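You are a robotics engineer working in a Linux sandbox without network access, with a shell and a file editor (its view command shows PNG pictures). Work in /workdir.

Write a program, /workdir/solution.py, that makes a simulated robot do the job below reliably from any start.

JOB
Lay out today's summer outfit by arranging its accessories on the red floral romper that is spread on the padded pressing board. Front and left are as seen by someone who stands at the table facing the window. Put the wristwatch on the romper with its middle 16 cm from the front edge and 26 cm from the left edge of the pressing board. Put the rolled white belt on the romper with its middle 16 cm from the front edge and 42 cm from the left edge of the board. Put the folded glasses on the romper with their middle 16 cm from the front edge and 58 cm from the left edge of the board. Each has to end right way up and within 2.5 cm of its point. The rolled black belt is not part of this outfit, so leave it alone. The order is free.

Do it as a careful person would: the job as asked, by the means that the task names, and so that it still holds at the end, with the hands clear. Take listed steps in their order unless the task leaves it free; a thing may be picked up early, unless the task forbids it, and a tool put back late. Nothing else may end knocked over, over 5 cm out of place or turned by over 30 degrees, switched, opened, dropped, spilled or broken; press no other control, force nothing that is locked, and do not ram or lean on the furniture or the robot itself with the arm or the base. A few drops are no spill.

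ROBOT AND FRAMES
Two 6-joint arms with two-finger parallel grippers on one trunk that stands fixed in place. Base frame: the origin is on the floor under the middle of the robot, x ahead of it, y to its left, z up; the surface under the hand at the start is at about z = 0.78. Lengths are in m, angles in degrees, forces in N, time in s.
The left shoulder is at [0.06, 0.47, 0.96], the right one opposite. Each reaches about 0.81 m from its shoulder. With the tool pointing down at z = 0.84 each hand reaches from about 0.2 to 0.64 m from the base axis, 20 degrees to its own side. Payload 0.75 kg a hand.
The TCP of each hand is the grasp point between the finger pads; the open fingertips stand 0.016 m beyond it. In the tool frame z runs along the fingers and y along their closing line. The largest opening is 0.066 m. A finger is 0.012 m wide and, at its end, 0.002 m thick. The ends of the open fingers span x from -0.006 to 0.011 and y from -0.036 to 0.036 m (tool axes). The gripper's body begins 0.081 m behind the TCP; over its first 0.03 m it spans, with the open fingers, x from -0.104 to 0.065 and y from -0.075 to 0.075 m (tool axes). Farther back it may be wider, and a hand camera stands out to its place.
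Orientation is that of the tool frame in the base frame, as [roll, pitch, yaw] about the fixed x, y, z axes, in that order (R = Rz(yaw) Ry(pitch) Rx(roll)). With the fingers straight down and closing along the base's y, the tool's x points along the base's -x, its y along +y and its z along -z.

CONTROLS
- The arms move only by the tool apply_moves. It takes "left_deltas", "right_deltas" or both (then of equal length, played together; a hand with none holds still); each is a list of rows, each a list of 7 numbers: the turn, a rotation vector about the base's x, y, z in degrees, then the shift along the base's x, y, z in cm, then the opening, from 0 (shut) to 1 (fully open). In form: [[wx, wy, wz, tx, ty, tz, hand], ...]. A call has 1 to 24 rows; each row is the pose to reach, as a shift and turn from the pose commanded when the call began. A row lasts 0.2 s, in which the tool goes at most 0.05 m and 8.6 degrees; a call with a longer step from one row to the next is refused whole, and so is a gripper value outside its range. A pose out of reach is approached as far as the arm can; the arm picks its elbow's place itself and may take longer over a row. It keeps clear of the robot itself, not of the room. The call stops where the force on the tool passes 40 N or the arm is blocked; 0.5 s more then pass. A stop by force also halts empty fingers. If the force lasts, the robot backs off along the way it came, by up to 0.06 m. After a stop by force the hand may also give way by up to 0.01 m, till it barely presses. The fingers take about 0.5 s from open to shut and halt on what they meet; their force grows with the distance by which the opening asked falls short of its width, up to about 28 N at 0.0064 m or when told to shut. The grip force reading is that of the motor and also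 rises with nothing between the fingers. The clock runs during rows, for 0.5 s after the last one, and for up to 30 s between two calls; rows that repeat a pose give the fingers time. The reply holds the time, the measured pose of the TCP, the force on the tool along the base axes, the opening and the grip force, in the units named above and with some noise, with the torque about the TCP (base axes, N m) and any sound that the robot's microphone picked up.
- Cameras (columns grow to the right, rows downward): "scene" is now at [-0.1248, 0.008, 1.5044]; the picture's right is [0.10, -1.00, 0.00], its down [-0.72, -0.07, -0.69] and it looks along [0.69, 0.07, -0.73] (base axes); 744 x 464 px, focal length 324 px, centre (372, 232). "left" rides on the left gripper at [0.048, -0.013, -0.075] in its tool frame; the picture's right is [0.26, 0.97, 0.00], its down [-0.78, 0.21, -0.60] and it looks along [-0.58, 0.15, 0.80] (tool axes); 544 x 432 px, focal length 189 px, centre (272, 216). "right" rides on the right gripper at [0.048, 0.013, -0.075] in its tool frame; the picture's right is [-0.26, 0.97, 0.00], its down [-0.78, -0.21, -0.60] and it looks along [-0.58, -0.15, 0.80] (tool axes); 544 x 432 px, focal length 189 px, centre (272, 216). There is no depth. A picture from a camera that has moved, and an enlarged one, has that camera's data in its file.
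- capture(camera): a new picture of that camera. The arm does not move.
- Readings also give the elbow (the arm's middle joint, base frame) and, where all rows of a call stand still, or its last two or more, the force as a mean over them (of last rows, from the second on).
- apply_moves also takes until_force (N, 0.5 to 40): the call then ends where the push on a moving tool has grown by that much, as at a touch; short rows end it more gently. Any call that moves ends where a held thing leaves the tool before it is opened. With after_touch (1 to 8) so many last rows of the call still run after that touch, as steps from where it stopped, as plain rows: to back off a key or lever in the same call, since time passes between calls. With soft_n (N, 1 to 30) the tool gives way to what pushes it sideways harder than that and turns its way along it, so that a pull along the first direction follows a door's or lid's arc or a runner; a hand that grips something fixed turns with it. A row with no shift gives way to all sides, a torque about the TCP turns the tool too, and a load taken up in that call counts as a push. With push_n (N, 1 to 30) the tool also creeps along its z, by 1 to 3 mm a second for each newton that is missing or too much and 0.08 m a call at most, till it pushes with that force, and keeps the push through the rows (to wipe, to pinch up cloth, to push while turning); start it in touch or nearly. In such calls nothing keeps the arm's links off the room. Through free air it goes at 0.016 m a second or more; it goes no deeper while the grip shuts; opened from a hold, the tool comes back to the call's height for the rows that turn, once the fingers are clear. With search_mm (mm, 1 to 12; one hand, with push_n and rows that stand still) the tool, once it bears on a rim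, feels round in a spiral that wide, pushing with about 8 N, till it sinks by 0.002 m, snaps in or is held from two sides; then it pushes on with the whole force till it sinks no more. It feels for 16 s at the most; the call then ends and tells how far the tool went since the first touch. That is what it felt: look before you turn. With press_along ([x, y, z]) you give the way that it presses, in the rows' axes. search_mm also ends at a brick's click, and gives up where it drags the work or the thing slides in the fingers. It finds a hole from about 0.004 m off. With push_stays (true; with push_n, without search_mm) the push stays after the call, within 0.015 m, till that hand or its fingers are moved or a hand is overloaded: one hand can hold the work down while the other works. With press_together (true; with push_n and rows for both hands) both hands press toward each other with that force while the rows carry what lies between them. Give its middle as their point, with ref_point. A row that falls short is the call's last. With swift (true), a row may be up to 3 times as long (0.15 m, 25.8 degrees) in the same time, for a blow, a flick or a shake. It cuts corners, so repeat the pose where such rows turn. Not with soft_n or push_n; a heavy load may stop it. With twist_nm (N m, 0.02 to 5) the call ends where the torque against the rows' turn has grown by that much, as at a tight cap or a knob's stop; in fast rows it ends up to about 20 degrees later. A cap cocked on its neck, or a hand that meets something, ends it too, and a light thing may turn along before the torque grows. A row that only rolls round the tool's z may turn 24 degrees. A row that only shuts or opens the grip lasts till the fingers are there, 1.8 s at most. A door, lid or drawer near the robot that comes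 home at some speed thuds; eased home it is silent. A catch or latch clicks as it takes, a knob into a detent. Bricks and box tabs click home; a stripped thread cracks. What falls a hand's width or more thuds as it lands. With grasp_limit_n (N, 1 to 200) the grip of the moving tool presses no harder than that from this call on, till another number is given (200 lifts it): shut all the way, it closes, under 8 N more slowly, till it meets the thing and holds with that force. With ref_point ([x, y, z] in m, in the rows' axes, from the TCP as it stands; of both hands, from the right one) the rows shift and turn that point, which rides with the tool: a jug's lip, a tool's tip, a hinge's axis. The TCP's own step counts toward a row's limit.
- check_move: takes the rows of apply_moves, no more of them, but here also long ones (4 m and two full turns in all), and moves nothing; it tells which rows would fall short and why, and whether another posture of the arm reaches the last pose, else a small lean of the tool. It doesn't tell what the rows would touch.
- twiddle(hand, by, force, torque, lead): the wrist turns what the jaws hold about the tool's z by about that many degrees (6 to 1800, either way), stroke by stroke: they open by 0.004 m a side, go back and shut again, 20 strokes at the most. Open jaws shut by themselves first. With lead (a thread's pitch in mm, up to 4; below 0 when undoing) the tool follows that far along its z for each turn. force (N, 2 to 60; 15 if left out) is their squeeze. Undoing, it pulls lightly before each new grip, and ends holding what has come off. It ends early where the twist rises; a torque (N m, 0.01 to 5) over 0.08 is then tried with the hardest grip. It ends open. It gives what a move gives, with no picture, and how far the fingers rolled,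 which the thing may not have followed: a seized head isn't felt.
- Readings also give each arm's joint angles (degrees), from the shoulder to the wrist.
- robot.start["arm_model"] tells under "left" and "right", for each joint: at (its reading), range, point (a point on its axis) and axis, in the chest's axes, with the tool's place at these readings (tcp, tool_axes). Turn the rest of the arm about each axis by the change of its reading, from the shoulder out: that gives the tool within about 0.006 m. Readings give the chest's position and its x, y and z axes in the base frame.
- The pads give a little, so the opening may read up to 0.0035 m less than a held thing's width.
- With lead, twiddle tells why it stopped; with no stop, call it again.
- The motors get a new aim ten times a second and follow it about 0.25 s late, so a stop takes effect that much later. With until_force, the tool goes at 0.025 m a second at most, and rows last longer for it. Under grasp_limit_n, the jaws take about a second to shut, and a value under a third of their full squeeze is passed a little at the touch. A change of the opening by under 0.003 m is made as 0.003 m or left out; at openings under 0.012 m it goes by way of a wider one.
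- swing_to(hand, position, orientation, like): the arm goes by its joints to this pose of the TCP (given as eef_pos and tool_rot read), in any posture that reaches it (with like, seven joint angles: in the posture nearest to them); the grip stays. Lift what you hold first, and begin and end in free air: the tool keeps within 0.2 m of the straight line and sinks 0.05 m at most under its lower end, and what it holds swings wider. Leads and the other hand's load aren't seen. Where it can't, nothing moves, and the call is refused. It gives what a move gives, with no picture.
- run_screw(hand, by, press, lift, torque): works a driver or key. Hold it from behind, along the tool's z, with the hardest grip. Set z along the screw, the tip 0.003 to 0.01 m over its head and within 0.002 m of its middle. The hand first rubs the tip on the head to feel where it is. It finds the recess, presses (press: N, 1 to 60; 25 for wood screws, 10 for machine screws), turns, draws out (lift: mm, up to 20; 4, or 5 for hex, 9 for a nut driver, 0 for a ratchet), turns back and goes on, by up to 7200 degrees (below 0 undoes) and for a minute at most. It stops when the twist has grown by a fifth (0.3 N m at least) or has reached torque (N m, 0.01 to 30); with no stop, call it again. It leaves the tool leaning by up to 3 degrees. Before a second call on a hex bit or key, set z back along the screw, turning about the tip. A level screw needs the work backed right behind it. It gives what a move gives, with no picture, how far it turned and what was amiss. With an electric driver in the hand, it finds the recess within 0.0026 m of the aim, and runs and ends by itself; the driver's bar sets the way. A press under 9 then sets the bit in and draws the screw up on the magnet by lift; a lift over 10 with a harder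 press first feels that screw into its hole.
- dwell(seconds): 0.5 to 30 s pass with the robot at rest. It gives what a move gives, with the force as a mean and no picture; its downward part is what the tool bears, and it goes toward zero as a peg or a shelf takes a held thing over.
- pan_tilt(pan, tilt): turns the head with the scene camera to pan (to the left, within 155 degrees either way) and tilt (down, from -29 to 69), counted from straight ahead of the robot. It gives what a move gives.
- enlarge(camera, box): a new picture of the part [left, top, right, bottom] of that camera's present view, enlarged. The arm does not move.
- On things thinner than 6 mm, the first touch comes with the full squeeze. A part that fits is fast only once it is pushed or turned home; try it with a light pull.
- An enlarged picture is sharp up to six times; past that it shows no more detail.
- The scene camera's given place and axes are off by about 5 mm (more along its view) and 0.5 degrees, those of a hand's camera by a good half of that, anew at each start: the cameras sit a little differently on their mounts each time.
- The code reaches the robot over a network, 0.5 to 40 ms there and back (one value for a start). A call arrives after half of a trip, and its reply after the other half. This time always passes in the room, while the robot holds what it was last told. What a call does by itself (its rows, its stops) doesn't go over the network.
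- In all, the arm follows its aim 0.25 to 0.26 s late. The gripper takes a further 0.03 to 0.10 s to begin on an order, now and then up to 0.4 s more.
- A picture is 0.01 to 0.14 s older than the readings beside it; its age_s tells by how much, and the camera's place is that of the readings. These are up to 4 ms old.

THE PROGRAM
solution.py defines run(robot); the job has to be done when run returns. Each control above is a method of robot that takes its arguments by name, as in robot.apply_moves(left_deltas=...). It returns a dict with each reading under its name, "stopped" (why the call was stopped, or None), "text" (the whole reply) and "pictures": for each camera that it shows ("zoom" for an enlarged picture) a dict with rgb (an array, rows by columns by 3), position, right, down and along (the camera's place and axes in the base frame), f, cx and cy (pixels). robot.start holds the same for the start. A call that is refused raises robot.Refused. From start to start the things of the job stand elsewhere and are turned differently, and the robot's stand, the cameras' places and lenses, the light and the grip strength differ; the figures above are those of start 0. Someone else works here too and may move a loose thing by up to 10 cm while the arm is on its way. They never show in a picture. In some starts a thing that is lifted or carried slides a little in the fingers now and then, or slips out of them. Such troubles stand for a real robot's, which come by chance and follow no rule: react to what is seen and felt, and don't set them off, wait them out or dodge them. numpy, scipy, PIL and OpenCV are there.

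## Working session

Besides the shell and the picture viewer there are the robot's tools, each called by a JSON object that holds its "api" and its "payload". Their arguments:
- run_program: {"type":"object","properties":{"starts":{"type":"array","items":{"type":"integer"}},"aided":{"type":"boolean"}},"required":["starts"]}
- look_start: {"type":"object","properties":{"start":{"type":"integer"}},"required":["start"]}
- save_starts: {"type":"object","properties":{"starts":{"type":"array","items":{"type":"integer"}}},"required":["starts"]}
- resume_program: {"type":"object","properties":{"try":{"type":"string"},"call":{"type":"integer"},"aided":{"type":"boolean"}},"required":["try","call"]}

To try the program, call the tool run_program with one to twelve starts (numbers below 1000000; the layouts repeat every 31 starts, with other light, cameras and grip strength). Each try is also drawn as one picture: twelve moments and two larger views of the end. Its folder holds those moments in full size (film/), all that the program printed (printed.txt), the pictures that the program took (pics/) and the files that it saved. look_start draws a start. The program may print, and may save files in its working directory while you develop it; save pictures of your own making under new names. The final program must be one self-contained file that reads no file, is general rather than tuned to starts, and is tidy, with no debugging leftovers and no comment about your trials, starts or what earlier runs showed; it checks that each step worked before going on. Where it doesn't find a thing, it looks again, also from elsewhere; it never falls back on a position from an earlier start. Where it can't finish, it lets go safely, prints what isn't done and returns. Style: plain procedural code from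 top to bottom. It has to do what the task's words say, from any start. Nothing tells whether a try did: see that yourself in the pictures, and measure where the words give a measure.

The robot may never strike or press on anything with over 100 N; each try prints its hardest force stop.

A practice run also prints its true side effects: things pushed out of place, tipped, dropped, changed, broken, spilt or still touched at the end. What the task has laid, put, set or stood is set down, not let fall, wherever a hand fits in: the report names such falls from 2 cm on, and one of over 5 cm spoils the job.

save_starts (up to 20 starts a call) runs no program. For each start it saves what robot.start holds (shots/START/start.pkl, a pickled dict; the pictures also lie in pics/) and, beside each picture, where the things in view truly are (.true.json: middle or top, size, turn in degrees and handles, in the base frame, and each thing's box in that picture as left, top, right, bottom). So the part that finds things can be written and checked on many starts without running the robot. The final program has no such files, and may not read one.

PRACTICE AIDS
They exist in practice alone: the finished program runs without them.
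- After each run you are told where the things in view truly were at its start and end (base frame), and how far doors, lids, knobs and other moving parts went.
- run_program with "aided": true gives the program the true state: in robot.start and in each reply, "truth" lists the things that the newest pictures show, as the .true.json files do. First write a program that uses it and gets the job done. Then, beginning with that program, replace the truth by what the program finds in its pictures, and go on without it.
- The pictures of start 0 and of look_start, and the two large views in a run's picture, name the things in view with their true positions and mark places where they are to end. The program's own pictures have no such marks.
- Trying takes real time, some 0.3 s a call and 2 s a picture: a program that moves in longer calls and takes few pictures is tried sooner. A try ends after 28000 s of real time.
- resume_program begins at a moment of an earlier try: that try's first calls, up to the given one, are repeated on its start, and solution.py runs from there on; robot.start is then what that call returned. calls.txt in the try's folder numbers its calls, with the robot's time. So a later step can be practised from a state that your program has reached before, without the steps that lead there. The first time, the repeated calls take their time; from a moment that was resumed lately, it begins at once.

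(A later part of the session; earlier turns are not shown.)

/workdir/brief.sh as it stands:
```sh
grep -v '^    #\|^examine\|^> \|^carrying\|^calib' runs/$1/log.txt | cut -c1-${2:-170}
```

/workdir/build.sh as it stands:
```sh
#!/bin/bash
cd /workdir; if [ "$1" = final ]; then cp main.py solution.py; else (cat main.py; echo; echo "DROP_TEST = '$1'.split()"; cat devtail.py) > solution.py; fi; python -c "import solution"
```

{"api": "run_program", "payload": {"starts": [1003,1006,8,35], "aided": true}}

```text
start 1003: the program ran to its end; ended at 167 s after 160 calls; force stops 0; side effects: none; picture: runs/021_start1003/film.png
truly, at the start (base frame, m): white belt middle [0.325, -0.079, 0.799], turned 0.0 degrees; red floral romper middle [0.765, -0.074, 0.793], its own corners [[0.477, -0.44, 0.793], [1.052, -0.439, 0.793], [1.005, 0.283, 0.793], [0.526, 0.283, 0.793]], 100% lying open; folded glasses middle [0.375, -0.262, 0.801], turned 0.0 degrees; wristwatch middle [0.428, 0.256, 0.785], turned 90.0 degrees; rolled belt middle [0.35, -0.4, 0.799], turned 0.0 degrees
truly, at the end (base frame, m): white belt middle [0.621, -0.067, 0.812], turned -5.0 degrees; red floral romper middle [0.765, -0.073, 0.793], its own corners [[0.475, -0.434, 0.793], [1.052, -0.44, 0.793], [1.005, 0.283, 0.793], [0.526, 0.282, 0.793]], 100% lying open; folded glasses middle [0.619, -0.227, 0.814], turned 13.0 degrees; wristwatch middle [0.623, 0.097, 0.799], turned 134.0 degrees; rolled belt middle [0.35, -0.4, 0.799], turned 0.0 degrees; left hasp middle [0.444, -0.79, 0.873], turned to 100.0 degrees (shut 0.0, open 100.0)
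truly, parts that move: left hasp turns from 0 (shut) to 100 (open) degrees: 100 at the start, 100 to 100 on the way, 100 at the end; left table drawer slides from 0 (shut) to 340 (open) mm: 0 at the start, 0 to 0 on the way, 0 at the end; iron heat dial turns from 0 (shut) to 270 (open) degrees: 0 at the start, 0 to 0 on the way, 0 at the end
takes 3 failed 0 ['survey: scene watch miss 8 [-4.  7.] belt miss 7 [-6.  3.] glasses miss 5 [-5.  1.] missing []']

start 1006: the program ran to its end; ended at 180 s after 174 calls; force stops 0; side effects: none; picture: runs/021_start1006/film.png
truly, at the start (base frame, m): white belt middle [0.354, -0.19, 0.799], turned 0.0 degrees; red floral romper middle [0.765, -0.074, 0.793], its own corners [[0.477, -0.44, 0.793], [1.052, -0.439, 0.793], [1.005, 0.283, 0.793], [0.526, 0.283, 0.793]], 100% lying open; folded glasses middle [0.341, -0.271, 0.801], turned 0.0 degrees; wristwatch middle [0.281, 0.13, 0.785], turned 90.0 degrees; rolled belt middle [0.35, -0.4, 0.799], turned 0.0 degrees; iron heat dial middle [0.745, -0.585, 0.865], turned to 0.0 degrees (shut 0.0, open 270.0); iron middle [0.73, -0.585, 0.862], turned 0.0 degrees; silicone iron rest middle [0.73, -0.585, 0.783], turned 0.0 degrees; left hasp middle [0.444, -0.79, 0.873], turned to 100.0 degrees (shut 0.0, open 100.0)
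truly, at the end (base frame, m): white belt middle [0.622, -0.077, 0.812], turned 39.0 degrees; red floral romper middle [0.765, -0.074, 0.793], its own corners [[0.477, -0.438, 0.793], [1.052, -0.439, 0.793], [1.005, 0.283, 0.793], [0.526, 0.283, 0.793]], 100% lying open; folded glasses middle [0.622, -0.23, 0.814], turned 7.0 degrees; wristwatch middle [0.632, 0.09, 0.799], turned 135.0 degrees; rolled belt middle [0.35, -0.4, 0.799], turned 0.0 degrees; left hasp middle [0.444, -0.79, 0.873], turned to 100.0 degrees (shut 0.0, open 100.0)
truly, parts that move: iron heat dial turns from 0 (shut) to 270 (open) degrees: 0 at the start, 0 to 0 on the way, 0 at the end; left hasp turns from 0 (shut) to 100 (open) degrees: 100 at the start, 100 to 100 on the way, 100 at the end; left table drawer slides from 0 (shut) to 340 (open) mm: 0 at the start, 0 to 0 on the way, 0 at the end
takes 3 failed 0 ['survey: scene watch miss 6 [5. 1.] belt miss 7 [-5. -5.] glasses miss 4 [-4. -2.] missing []']

start 8: the program ran to its end; ended at 215 s after 200 calls; force stops 0; side effects: none; picture: runs/021_start8/film.png
truly, at the start (base frame, m): white belt middle [0.353, -0.171, 0.799], turned 0.0 degrees; red floral romper middle [0.765, -0.074, 0.793], its own corners [[0.477, -0.44, 0.793], [1.052, -0.439, 0.793], [1.005, 0.283, 0.793], [0.526, 0.283, 0.793]], 100% lying open; folded glasses middle [0.314, -0.283, 0.801], turned 0.0 degrees; wristwatch middle [0.339, 0.205, 0.785], turned 90.0 degrees; rolled belt middle [0.35, -0.4, 0.799], turned 0.0 degrees
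truly, at the end (base frame, m): white belt middle [0.619, -0.075, 0.812], turned 9.0 degrees; red floral romper middle [0.765, -0.074, 0.793], its own corners [[0.477, -0.438, 0.793], [1.052, -0.439, 0.793], [1.004, 0.282, 0.793], [0.526, 0.282, 0.793]], 100% lying open; folded glasses middle [0.618, -0.231, 0.814], turned -2.0 degrees; wristwatch middle [0.626, 0.08, 0.799], turned 133.0 degrees; rolled belt middle [0.35, -0.4, 0.799], turned 0.0 degrees; left hasp middle [0.444, -0.79, 0.873], turned to 100.0 degrees (shut 0.0, open 100.0)
truly, parts that move: left hasp turns from 0 (shut) to 100 (open) degrees: 100 at the start, 100 to 100 on the way, 100 at the end; left table drawer slides from 0 (shut) to 340 (open) mm: 0 at the start, 0 to 0 on the way, 0 at the end; iron heat dial turns from 0 (shut) to 270 (open) degrees: 0 at the start, 0 to 0 on the way, 0 at the end
takes 5 failed 1 ['survey: scene watch miss 10 [  1. -10.] belt miss 9 [-7. -5.] glasses miss 8 [-7. -3.] missing []']

start 35: the program ran to its end; ended at 161 s after 145 calls; force stops 0; side effects: none; picture: runs/021_start35/film.png
truly, at the start (base frame, m): white belt middle [0.3, -0.131, 0.799], turned 0.0 degrees; red floral romper middle [0.765, -0.074, 0.793], its own corners [[0.477, -0.44, 0.793], [1.052, -0.439, 0.793], [1.005, 0.283, 0.793], [0.526, 0.283, 0.793]], 100% lying open; folded glasses middle [0.374, -0.288, 0.801], turned 0.0 degrees; wristwatch middle [0.324, 0.127, 0.785], turned 90.0 degrees; rolled belt middle [0.35, -0.4, 0.799], turned 0.0 degrees
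truly, at the end (base frame, m): white belt middle [0.624, -0.07, 0.812], turned -5.0 degrees; red floral romper middle [0.765, -0.073, 0.793], its own corners [[0.476, -0.435, 0.793], [1.051, -0.44, 0.793], [1.005, 0.283, 0.793], [0.526, 0.283, 0.793]], 100% lying open; folded glasses middle [0.62, -0.229, 0.814], turned 11.0 degrees; wristwatch middle [0.621, 0.092, 0.799], turned 139.0 degrees; rolled belt middle [0.35, -0.4, 0.799], turned 0.0 degrees; left hasp middle [0.444, -0.79, 0.873], turned to 100.0 degrees (shut 0.0, open 100.0)
truly, parts that move: left table drawer slides from 0 (shut) to 340 (open) mm: 0 at the start, 0 to 0 on the way, 0 at the end; left hasp turns from 0 (shut) to 100 (open) degrees: 100 at the start, 100 to 100 on the way, 100 at the end; iron heat dial turns from 0 (shut) to 270 (open) degrees: 0 at the start, 0 to 0 on the way, 0 at the end
takes 3 failed 0 ['survey: scene watch miss 5 [-5.  2.] belt miss 3 [-3. -0.] glasses miss 5 [-5. -1.] missing []']
```

```bash
cd /workdir; cat > pat.sh <<'EOF'
for d in runs/$1_*; do echo "== $d $(cat $d/printed.txt)"; awk '{k=$4; if (k=="apply_moves") k="m"; else if (k=="enlarge") k="e"; else if (k=="check_move") k="C"; else if (k=="capture") k=""; else if (k=="pan_tilt") k="\n"; printf "%s", k}' $d/calls.txt | tail -n +2 | python -c "
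import sys,re
print('  '+' | '.join(re.sub(r'(m{4,}|e{4,})',lambda m:m.group(0)[0]+str(len(m.group(0))),l.strip()) for l in sys.stdin))"; done
EOF
bash pat.sh 019 | grep -v "^$" | cut -c1-330; bash brief.sh 021_start8 150 | grep -v "^find_board\|^creep: True" | grep -B4 -A1 "FAILED"
```

```text
== runs/019_start1001 
  e6Cmmemmemm | e7Cmmememem5em26 | e4Cmmemmmem10em24 | e4Cmmememmmem6em21 | e4Cmmemmemem6em23 | e4
== runs/019_start1002 
  e6Cmmemmmemmmem8em21 | e4Cmmemem4em7 | e4Cmmemmmemmem12em26 | e4Cmmemmemmmem7em23 | e4
== runs/019_start1003 Not done: belt 25.8 cm off the point.
  e6Cmmemmmemmmem8em21 | e4Cmmemmmemem5em7 | e4Cmmemmmemmmem13em21 | e4Cmmemmmemmmem5em7 | e4Cmmemmmemmmemmmem6em7 | e4Cmmemmmemmmem5em7 | e4Cmmemmmem5em7 | e4Cmmemmmemmmemmmem7em8 | e4Cmmemmmemmmemmem6em7 | e4Cmmemmmemmmemmem7em7 | e4Cmmemmmemmmem7em7 | e4Cmmemmmemmmemmmem7em8 | e4
== runs/019_start1004 
  e6Cmmemmemem6em20 | e4Cmmemmmem6em23 | e4Cmmemm | e4Cmmemem11em25 | e4
== runs/019_start1005 
  e6Cmmemmemem6em24 | e4Cmmemmemmmem6em20 | e4Cmmememmmem11em24 | e4
== runs/019_start1006 
  e6Cmmemmemmmem5em22 | e4Cmmememmmemmem10em21 | e4Cmmememmmem11em24 | e4Cmmemmmem6em20 | e4
== runs/019_start1007 
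  e6Cmmemmmem6em20 | e4Cmmemmem5em22 | e4Cmmemem10em24 | e4
== runs/019_start1008 
  e6Cmmemmmem6em23 | e4Cmmemmmemm | e7Cmmemmmemmmem13em25 | e4Cmmemmmemem6em20 | e4
== runs/019_start1009 
  e6mmememmmem17 | e4Cmmemmmemm | e7Cmmemem10em24 | e4Cmmemem5em6 | e4Cmmemem5em6 | e4Cmmemmmem6em21 | e4Cmmemmem5em22 | e4
== runs/019_start1010 
  e6Cmmemmem6em22 | e4Cmmemmemm | e7Cmmemem10em25 | e4Cmmemmem5em23 | e4
== runs/019_start1011 
  e6Cmmemmmem6em6 | e4Cmmemem5em22 | e4Cmmemmmem11em24 | e4Cmmemmmem6em6 | e4Cmmemmem5em21 | e4
== runs/019_start1012 
  e6Cmmemmmemmem5em21 | e4Cmmememmem5em21 | e4Cmmemm | e4Cmmemmemmmem11em25 | e4
survey: scene watch miss 308 [-286.  116.] belt miss 289 [-271.  -99.] glasses miss 315 [-310.  -53.] missing []
make_plan: watch left point [0.     0.     0.0204] z [-0.6428  0.     -0.766 ] az -90 turn 50 strain 0.00 0.13 clear 60 54
hand_look: watch m 0.82 [ 0.3399  0.2038  0.7859 90.6915  0.      0.    ] change [-1.9  5.1  5.9  0.4] vs true [ 0.9 -1.2  6.9] yaw 1 tilt 1.0
hand_look: watch m 0.33 None change None 
take: FAILED
survey: scene watch miss 278 [-276.   32.] belt miss 289 [-271.  -99.] glasses miss 315 [-310.  -53.] missing []
```

```bash
cd /workdir && ./build.sh final && cp solution.py final_v2.py && md5sum solution.py main.py
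```

```text
3cde496920f547d3c8f00bebe3820345  solution.py
3cde496920f547d3c8f00bebe3820345  main.py
```

{"api": "run_program", "payload": {"starts": [2005,2006,2007,2008,2009,2010,2011,2012,2013,2014,2015,2016]}}

```text
start 2005: the program ran to its end; ended at 174 s after 147 calls; force stops 0; side effects: none; picture: runs/022_start2005/film.png
truly, at the start (base frame, m): white belt middle [0.355, -0.067, 0.799], turned 0.0 degrees; red floral romper middle [0.765, -0.074, 0.793], its own corners [[0.477, -0.44, 0.793], [1.052, -0.439, 0.793], [1.005, 0.283, 0.793], [0.526, 0.283, 0.793]], 100% lying open; folded glasses middle [0.274, -0.28, 0.801], turned 0.0 degrees; wristwatch middle [0.309, 0.133, 0.785], turned 90.0 degrees; rolled belt middle [0.35, -0.4, 0.799], turned 0.0 degrees
truly, at the end (base frame, m): white belt middle [0.623, -0.07, 0.812], turned -1.0 degrees; red floral romper middle [0.765, -0.074, 0.793], its own corners [[0.477, -0.438, 0.793], [1.052, -0.439, 0.793], [1.005, 0.283, 0.793], [0.526, 0.283, 0.793]], 100% lying open; folded glasses middle [0.62, -0.228, 0.814], turned 8.0 degrees; wristwatch middle [0.626, 0.089, 0.799], turned 129.0 degrees; rolled belt middle [0.35, -0.4, 0.799], turned 0.0 degrees; left hasp middle [0.444, -0.79, 0.873], turned to 100.0 degrees (shut 0.0, open 100.0)
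truly, parts that move: left table drawer slides from 0 (shut) to 340 (open) mm: 0 at the start, 0 to 0 on the way, 0 at the end; left hasp turns from 0 (shut) to 100 (open) degrees: 100 at the start, 100 to 100 on the way, 100 at the end; iron heat dial turns from 0 (shut) to 270 (open) degrees: 0 at the start, 0 to 0 on the way, 0 at the end

start 2006: the program ran to its end; ended at 207 s after 180 calls; force stops 0; side effects: none; picture: runs/022_start2006/film.png
truly, at the start (base frame, m): white belt middle [0.317, -0.098, 0.799], turned 0.0 degrees; red floral romper middle [0.765, -0.074, 0.793], its own corners [[0.477, -0.44, 0.793], [1.052, -0.439, 0.793], [1.005, 0.283, 0.793], [0.526, 0.283, 0.793]], 100% lying open; folded glasses middle [0.365, -0.196, 0.801], turned 0.0 degrees; wristwatch middle [0.432, 0.155, 0.785], turned 90.0 degrees; rolled belt middle [0.35, -0.4, 0.799], turned 0.0 degrees
truly, at the end (base frame, m): white belt middle [0.621, -0.07, 0.812], turned -6.0 degrees; red floral romper middle [0.764, -0.075, 0.793], its own corners [[0.477, -0.439, 0.793], [1.052, -0.439, 0.793], [1.001, 0.281, 0.793], [0.523, 0.28, 0.793]], 100% lying open; folded glasses middle [0.619, -0.224, 0.814], turned 5.0 degrees; wristwatch middle [0.632, 0.095, 0.799], turned 124.0 degrees; rolled belt middle [0.35, -0.4, 0.799], turned 0.0 degrees; left hasp middle [0.444, -0.79, 0.873], turned to 100.0 degrees (shut 0.0, open 100.0)
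truly, parts that move: left table drawer slides from 0 (shut) to 340 (open) mm: 0 at the start, 0 to 0 on the way, 0 at the end; left hasp turns from 0 (shut) to 100 (open) degrees: 100 at the start, 100 to 100 on the way, 100 at the end; iron heat dial turns from 0 (shut) to 270 (open) degrees: 0 at the start, 0 to 0 on the way, 0 at the end

start 2007: the program ran to its end; ended at 254 s after 219 calls; force stops 0; side effects: none; picture: runs/022_start2007/film.png
truly, at the start (base frame, m): white belt middle [0.333, -0.122, 0.799], turned 0.0 degrees; red floral romper middle [0.765, -0.074, 0.793], its own corners [[0.477, -0.44, 0.793], [1.052, -0.439, 0.793], [1.005, 0.283, 0.793], [0.526, 0.283, 0.793]], 100% lying open; folded glasses middle [0.383, -0.264, 0.801], turned 0.0 degrees; wristwatch middle [0.364, 0.281, 0.785], turned 90.0 degrees; rolled belt middle [0.35, -0.4, 0.799], turned 0.0 degrees
truly, at the end (base frame, m): white belt middle [0.629, -0.068, 0.812], turned 2.0 degrees; red floral romper middle [0.764, -0.074, 0.793], its own corners [[0.477, -0.439, 0.793], [1.052, -0.439, 0.793], [1.003, 0.281, 0.793], [0.524, 0.28, 0.793]], 100% lying open; folded glasses middle [0.622, -0.227, 0.814], turned 15.0 degrees; wristwatch middle [0.627, 0.088, 0.799], turned 130.0 degrees; rolled belt middle [0.35, -0.4, 0.799], turned 0.0 degrees; left hasp middle [0.444, -0.79, 0.873], turned to 100.0 degrees (shut 0.0, open 100.0)
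truly, parts that move: left table drawer slides from 0 (shut) to 340 (open) mm: 0 at the start, 0 to 0 on the way, 0 at the end; left hasp turns from 0 (shut) to 100 (open) degrees: 100 at the start, 100 to 100 on the way, 100 at the end; iron heat dial turns from 0 (shut) to 270 (open) degrees: 0 at the start, 0 to 0 on the way, 0 at the end

start 2008: the program ran to its end; ended at 179 s after 157 calls; force stops 0; side effects: none; picture: runs/022_start2008/film.png
truly, at the start (base frame, m): white belt middle [0.39, -0.031, 0.799], turned 0.0 degrees; red floral romper middle [0.765, -0.074, 0.793], its own corners [[0.477, -0.44, 0.793], [1.052, -0.439, 0.793], [1.005, 0.283, 0.793], [0.526, 0.283, 0.793]], 100% lying open; folded glasses middle [0.296, -0.17, 0.801], turned 0.0 degrees; wristwatch middle [0.284, 0.071, 0.785], turned 90.0 degrees; rolled belt middle [0.35, -0.4, 0.799], turned 0.0 degrees
truly, at the end (base frame, m): white belt middle [0.626, -0.068, 0.812], turned -5.0 degrees; red floral romper middle [0.764, -0.075, 0.793], its own corners [[0.477, -0.44, 0.793], [1.052, -0.439, 0.793], [1.003, 0.282, 0.793], [0.525, 0.281, 0.793]], 100% lying open; folded glasses middle [0.619, -0.224, 0.814], turned 16.0 degrees; wristwatch middle [0.625, 0.093, 0.799], turned 131.0 degrees; rolled belt middle [0.35, -0.4, 0.799], turned 0.0 degrees; left hasp middle [0.444, -0.79, 0.873], turned to 100.0 degrees (shut 0.0, open 100.0)
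truly, parts that move: left table drawer slides from 0 (shut) to 340 (open) mm: 0 at the start, 0 to 0 on the way, 0 at the end; left hasp turns from 0 (shut) to 100 (open) degrees: 100 at the start, 100 to 100 on the way, 100 at the end; iron heat dial turns from 0 (shut) to 270 (open) degrees: 0 at the start, 0 to 0 on the way, 0 at the end

start 2009: the program ran to its end; ended at 187 s after 163 calls; force stops 0; side effects: none; picture: runs/022_start2009/film.png
truly, at the start (base frame, m): white belt middle [0.292, -0.067, 0.799], turned 0.0 degrees; red floral romper middle [0.765, -0.074, 0.793], its own corners [[0.477, -0.44, 0.793], [1.052, -0.439, 0.793], [1.005, 0.283, 0.793], [0.526, 0.283, 0.793]], 100% lying open; folded glasses middle [0.34, -0.235, 0.801], turned 0.0 degrees; wristwatch middle [0.298, 0.2, 0.785], turned 90.0 degrees; rolled belt middle [0.35, -0.4, 0.799], turned 0.0 degrees
truly, at the end (base frame, m): white belt middle [0.625, -0.071, 0.812], turned -3.0 degrees; red floral romper middle [0.764, -0.075, 0.793], its own corners [[0.477, -0.439, 0.793], [1.052, -0.439, 0.793], [1.002, 0.281, 0.793], [0.525, 0.282, 0.793]], 100% lying open; folded glasses middle [0.62, -0.22, 0.814], turned 6.0 degrees; wristwatch middle [0.622, 0.094, 0.799], turned 130.0 degrees; rolled belt middle [0.35, -0.4, 0.799], turned 0.0 degrees; left hasp middle [0.444, -0.79, 0.873], turned to 100.0 degrees (shut 0.0, open 100.0)
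truly, parts that move: left hasp turns from 0 (shut) to 100 (open) degrees: 100 at the start, 100 to 100 on the way, 100 at the end; left table drawer slides from 0 (shut) to 340 (open) mm: 0 at the start, 0 to 0 on the way, 0 at the end; iron heat dial turns from 0 (shut) to 270 (open) degrees: 0 at the start, 0 to 0 on the way, 0 at the end

start 2010: the program ran to its end; ended at 224 s after 200 calls; force stops 0; side effects: none; picture: runs/022_start2010/film.png
truly, at the start (base frame, m): white belt middle [0.387, -0.103, 0.799], turned 0.0 degrees; red floral romper middle [0.765, -0.074, 0.793], its own corners [[0.477, -0.44, 0.793], [1.052, -0.439, 0.793], [1.005, 0.283, 0.793], [0.526, 0.283, 0.793]], 100% lying open; folded glasses middle [0.314, -0.302, 0.801], turned 0.0 degrees; wristwatch middle [0.35, 0.136, 0.785], turned 90.0 degrees; rolled belt middle [0.35, -0.4, 0.799], turned 0.0 degrees
truly, at the end (base frame, m): white belt middle [0.619, -0.064, 0.812], turned -1.0 degrees; red floral romper middle [0.765, -0.074, 0.793], its own corners [[0.476, -0.437, 0.793], [1.052, -0.44, 0.793], [1.005, 0.283, 0.793], [0.526, 0.283, 0.793]], 100% lying open; folded glasses middle [0.625, -0.233, 0.814], turned 13.0 degrees; wristwatch middle [0.627, 0.086, 0.799], turned 129.0 degrees; rolled belt middle [0.35, -0.4, 0.799], turned 0.0 degrees; left hasp middle [0.444, -0.79, 0.873], turned to 100.0 degrees (shut 0.0, open 100.0)
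truly, parts that move: left table drawer slides from 0 (shut) to 340 (open) mm: 0 at the start, 0 to 0 on the way, 0 at the end; left hasp turns from 0 (shut) to 100 (open) degrees: 100 at the start, 100 to 100 on the way, 100 at the end; iron heat dial turns from 0 (shut) to 270 (open) degrees: 0 at the start, 0 to 0 on the way, 0 at the end

start 2011: the program ran to its end; ended at 207 s after 176 calls; force stops 0; side effects: none; picture: runs/022_start2011/film.png
truly, at the start (base frame, m): white belt middle [0.326, -0.028, 0.799], turned 0.0 degrees; red floral romper middle [0.765, -0.074, 0.793], its own corners [[0.477, -0.44, 0.793], [1.052, -0.439, 0.793], [1.005, 0.283, 0.793], [0.526, 0.283, 0.793]], 100% lying open; folded glasses middle [0.272, -0.269, 0.801], turned 0.0 degrees; wristwatch middle [0.362, 0.244, 0.785], turned 90.0 degrees; rolled belt middle [0.35, -0.4, 0.799], turned 0.0 degrees
truly, at the end (base frame, m): white belt middle [0.621, -0.06, 0.812], turned -3.0 degrees; red floral romper middle [0.764, -0.075, 0.793], its own corners [[0.477, -0.44, 0.793], [1.052, -0.439, 0.793], [1.002, 0.282, 0.793], [0.524, 0.278, 0.793]], 100% lying open; folded glasses middle [0.616, -0.227, 0.814], turned 16.0 degrees; wristwatch middle [0.636, 0.095, 0.799], turned 142.0 degrees; rolled belt middle [0.35, -0.4, 0.799], turned 0.0 degrees; left hasp middle [0.444, -0.79, 0.873], turned to 100.0 degrees (shut 0.0, open 100.0)
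truly, parts that move: left hasp turns from 0 (shut) to 100 (open) degrees: 100 at the start, 100 to 100 on the way, 100 at the end; left table drawer slides from 0 (shut) to 340 (open) mm: 0 at the start, 0 to 0 on the way, 0 at the end; iron heat dial turns from 0 (shut) to 270 (open) degrees: 0 at the start, 0 to 0 on the way, 0 at the end

start 2012: the program ran to its end; ended at 172 s after 150 calls; force stops 0; side effects: none; picture: runs/022_start2012/film.png
truly, at the start (base frame, m): white belt middle [0.333, -0.1, 0.799], turned 0.0 degrees; red floral romper middle [0.765, -0.074, 0.793], its own corners [[0.477, -0.44, 0.793], [1.052, -0.439, 0.793], [1.005, 0.283, 0.793], [0.526, 0.283, 0.793]], 100% lying open; folded glasses middle [0.287, -0.309, 0.801], turned 0.0 degrees; wristwatch middle [0.328, 0.227, 0.785], turned 90.0 degrees; rolled belt middle [0.35, -0.4, 0.799], turned 0.0 degrees
truly, at the end (base frame, m): white belt middle [0.63, -0.074, 0.812], turned -3.0 degrees; red floral romper middle [0.764, -0.075, 0.793], its own corners [[0.477, -0.44, 0.793], [1.052, -0.439, 0.793], [1.001, 0.282, 0.793], [0.523, 0.277, 0.793]], 100% lying open; folded glasses middle [0.624, -0.232, 0.814], turned 10.0 degrees; wristwatch middle [0.625, 0.085, 0.799], turned 136.0 degrees; rolled belt middle [0.35, -0.4, 0.799], turned 0.0 degrees; left hasp middle [0.444, -0.79, 0.873], turned to 100.0 degrees (shut 0.0, open 100.0)
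truly, parts that move: left table drawer slides from 0 (shut) to 340 (open) mm: 0 at the start, 0 to 0 on the way, 0 at the end; left hasp turns from 0 (shut) to 100 (open) degrees: 100 at the start, 100 to 100 on the way, 100 at the end; iron heat dial turns from 0 (shut) to 270 (open) degrees: 0 at the start, 0 to 0 on the way, 0 at the end

start 2013: the program ran to its end; ended at 206 s after 183 calls; force stops 0; side effects: none; picture: runs/022_start2013/film.png
truly, at the start (base frame, m): white belt middle [0.294, -0.025, 0.799], turned 0.0 degrees; red floral romper middle [0.765, -0.074, 0.793], its own corners [[0.477, -0.44, 0.793], [1.052, -0.439, 0.793], [1.005, 0.283, 0.793], [0.526, 0.283, 0.793]], 100% lying open; folded glasses middle [0.305, -0.245, 0.801], turned 0.0 degrees; wristwatch middle [0.353, 0.172, 0.785], turned 90.0 degrees; rolled belt middle [0.35, -0.4, 0.799], turned 0.0 degrees
truly, at the end (base frame, m): white belt middle [0.623, -0.07, 0.812], turned -5.0 degrees; red floral romper middle [0.764, -0.075, 0.793], its own corners [[0.477, -0.439, 0.793], [1.052, -0.439, 0.793], [1.002, 0.281, 0.793], [0.524, 0.281, 0.793]], 100% lying open; folded glasses middle [0.62, -0.227, 0.814], turned 16.0 degrees; wristwatch middle [0.633, 0.093, 0.799], turned 132.0 degrees; rolled belt middle [0.35, -0.4, 0.799], turned 0.0 degrees; left hasp middle [0.444, -0.79, 0.873], turned to 100.0 degrees (shut 0.0, open 100.0)
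truly, parts that move: left hasp turns from 0 (shut) to 100 (open) degrees: 100 at the start, 100 to 100 on the way, 100 at the end; left table drawer slides from 0 (shut) to 340 (open) mm: 0 at the start, 0 to 0 on the way, 0 at the end; iron heat dial turns from 0 (shut) to 270 (open) degrees: 0 at the start, 0 to 0 on the way, 0 at the end

start 2014: the program ran to its end; ended at 174 s after 144 calls; force stops 0; side effects: none; picture: runs/022_start2014/film.png
truly, at the start (base frame, m): white belt middle [0.348, -0.048, 0.799], turned 0.0 degrees; red floral romper middle [0.765, -0.074, 0.793], its own corners [[0.477, -0.44, 0.793], [1.052, -0.439, 0.793], [1.005, 0.283, 0.793], [0.526, 0.283, 0.793]], 100% lying open; folded glasses middle [0.343, -0.284, 0.801], turned 0.0 degrees; wristwatch middle [0.315, 0.195, 0.785], turned 90.0 degrees; rolled belt middle [0.35, -0.4, 0.799], turned 0.0 degrees
truly, at the end (base frame, m): white belt middle [0.623, -0.07, 0.812], turned -3.0 degrees; red floral romper middle [0.764, -0.074, 0.793], its own corners [[0.477, -0.439, 0.793], [1.052, -0.439, 0.793], [1.003, 0.283, 0.793], [0.526, 0.283, 0.793]], 100% lying open; folded glasses middle [0.624, -0.231, 0.814], turned 16.0 degrees; wristwatch middle [0.621, 0.099, 0.799], turned 139.0 degrees; rolled belt middle [0.35, -0.4, 0.799], turned 0.0 degrees; left hasp middle [0.444, -0.79, 0.873], turned to 100.0 degrees (shut 0.0, open 100.0)
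truly, parts that move: left hasp turns from 0 (shut) to 100 (open) degrees: 100 at the start, 100 to 100 on the way, 100 at the end; left table drawer slides from 0 (shut) to 340 (open) mm: 0 at the start, 0 to 0 on the way, 0 at the end; iron heat dial turns from 0 (shut) to 270 (open) degrees: 0 at the start, 0 to 0 on the way, 0 at the end

start 2015: the program ran to its end; ended at 175 s after 154 calls; force stops 0; side effects: none; picture: runs/022_start2015/film.png
truly, at the start (base frame, m): white belt middle [0.361, -0.18, 0.799], turned 0.0 degrees; red floral romper middle [0.765, -0.074, 0.793], its own corners [[0.477, -0.44, 0.793], [1.052, -0.439, 0.793], [1.005, 0.283, 0.793], [0.526, 0.283, 0.793]], 100% lying open; folded glasses middle [0.313, -0.315, 0.801], turned 0.0 degrees; wristwatch middle [0.355, 0.116, 0.785], turned 90.0 degrees; rolled belt middle [0.35, -0.4, 0.799], turned 0.0 degrees
truly, at the end (base frame, m): white belt middle [0.621, -0.072, 0.812], turned 11.0 degrees; red floral romper middle [0.765, -0.074, 0.793], its own corners [[0.477, -0.44, 0.793], [1.052, -0.439, 0.793], [1.004, 0.282, 0.793], [0.526, 0.283, 0.793]], 100% lying open; folded glasses middle [0.618, -0.225, 0.814], turned 3.0 degrees; wristwatch middle [0.628, 0.087, 0.799], turned 131.0 degrees; rolled belt middle [0.35, -0.4, 0.799], turned 0.0 degrees; left hasp middle [0.444, -0.79, 0.873], turned to 100.0 degrees (shut 0.0, open 100.0)
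truly, parts that move: left hasp turns from 0 (shut) to 100 (open) degrees: 100 at the start, 100 to 100 on the way, 100 at the end; left table drawer slides from 0 (shut) to 340 (open) mm: 0 at the start, 0 to 0 on the way, 0 at the end; iron heat dial turns from 0 (shut) to 270 (open) degrees: 0 at the start, 0 to 0 on the way, 0 at the end

start 2016: the program ran to its end; ended at 247 s after 213 calls; force stops 0; side effects: none; picture: runs/022_start2016/film.png
truly, at the start (base frame, m): white belt middle [0.32, -0.152, 0.799], turned 0.0 degrees; red floral romper middle [0.765, -0.074, 0.793], its own corners [[0.477, -0.44, 0.793], [1.052, -0.439, 0.793], [1.005, 0.283, 0.793], [0.526, 0.283, 0.793]], 100% lying open; folded glasses middle [0.362, -0.311, 0.801], turned 0.0 degrees; wristwatch middle [0.306, 0.135, 0.785], turned 90.0 degrees; rolled belt middle [0.35, -0.4, 0.799], turned 0.0 degrees
truly, at the end (base frame, m): white belt middle [0.627, -0.07, 0.812], turned 13.0 degrees; red floral romper middle [0.764, -0.075, 0.793], its own corners [[0.477, -0.44, 0.793], [1.052, -0.439, 0.793], [1.003, 0.282, 0.793], [0.525, 0.281, 0.793]], 100% lying open; folded glasses middle [0.622, -0.226, 0.814], turned 8.0 degrees; wristwatch middle [0.624, 0.092, 0.799], turned 120.0 degrees; rolled belt middle [0.35, -0.4, 0.799], turned 0.0 degrees; left hasp middle [0.444, -0.79, 0.873], turned to 100.0 degrees (shut 0.0, open 100.0)
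truly, parts that move: left hasp turns from 0 (shut) to 100 (open) degrees: 100 at the start, 100 to 100 on the way, 100 at the end; iron heat dial turns from 0 (shut) to 270 (open) degrees: 0 at the start, 0 to 0 on the way, 0 at the end
```

```bash
cd /workdir; md5sum solution.py final_v2.py runs/022_start2016/solution.py; python - <<'EOF'
import numpy as np
E = {2005:((.626,.089),(.623,-.07),(.62,-.228)),2006:((.632,.095),(.621,-.07),(.619,-.224)),2007:((.627,.088),(.629,-.068),(.622,-.227)),
2008:((.625,.093),(.626,-.068),(.619,-.224)),2009:((.622,.094),(.625,-.071),(.62,-.22)),2010:((.627,.086),(.619,-.064),(.625,-.233)),
2011:((.636,.095),(.621,-.06),(.616,-.227)),2012:((.625,.085),(.63,-.074),(.624,-.232)),2013:((.633,.093),(.623,-.07),(.62,-.227)),
2014:((.621,.099),(.623,-.07),(.624,-.231)),2015:((.628,.087),(.621,-.072),(.618,-.225)),2016:((.624,.092),(.627,-.07),(.622,-.226))}
A=np.array(list(E.values()))
for x in (.625,.62):
    d=1000*np.linalg.norm(A-np.array([(x,.09),(x,-.07),(x,-.23)]),axis=2); print(x,'max mm watch/belt/glasses',d.max(0).round(1),'mean',d.mean().round(1))
EOF
bash pat.sh 022 | cut -c1-260
```

```text
3cde496920f547d3c8f00bebe3820345  solution.py
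3cde496920f547d3c8f00bebe3820345  final_v2.py
3cde496920f547d3c8f00bebe3820345  runs/022_start2016/solution.py
0.625 max mm watch/belt/glasses [12.1 10.8 11.2] mean 5.3
0.62 max mm watch/belt/glasses [16.8 10.8 10. ] mean 6.4
== runs/022_start2005 
  e6Cmmemmmem7em23 | e4Cmmemmem5em23 | e4Cmmemem10em23 | e4
== runs/022_start2006 
  e6mmememm | e7Cmmemmmemmmem7em22 | e4Cmmememmmemmem13em24 | e4Cmmemmmemmem7em20 | e4
== runs/022_start2007 
  e6Cmmememmmem6em20 | e4Cmmememm | e7Cmmemmmemmmem12em24 | e4Cmmemmmemmmem7em25 | e4Cmmemem5em21 | e4
== runs/022_start2008 
  e6Cmmemmmemmmem6em25 | e4Cmmemmemem6em23 | e4Cmmemmem10em24 | e4
== runs/022_start2009 
  e6Cmmemmmem6em26 | e4Cmmememmmemmem8em21 | e4Cmmememmmem11em25 | e4
== runs/022_start2010 
  e6Cmmemmemmem6em22 | e4Cmmemmmem4em21 | e4Cmmemem10em23 | e4Cmmemmmem11em29 | e4
== runs/022_start2011 
  e6Cmmemmmem6em26 | e4Cmmemm | e7Cmmemem10em23 | e4Cmmemmmemmmemmmem9em22 | e4
== runs/022_start2012 
  e6Cmmemmmemmmem7em22 | e4Cmmemmmem5em21 | e4Cmmemem10em24 | e4
== runs/022_start2013 
  e6Cmmemmemmmem7em25 | e4Cmmememm | e7Cmmememmmem11em23 | e4Cmmemmmemmmem8em24 | e4
== runs/022_start2014 
  e6Cmmemmmem4em20 | e4Cmmemmmem5em24 | e4Cmmemem10em24 | e4
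== runs/022_start2015 
  e6Cmmemmmemmmem7em24 | e4Cmmemem5em23 | e4Cmmememmem11em22 | e4
== runs/022_start2016 
  e6Cmmemmem6em6 | e4Cmmemmmemmmem6em28 | e4Cmmemmemmem10em23 | e4mmemmem17 | e4Cmmemmem6em21 | e4
```

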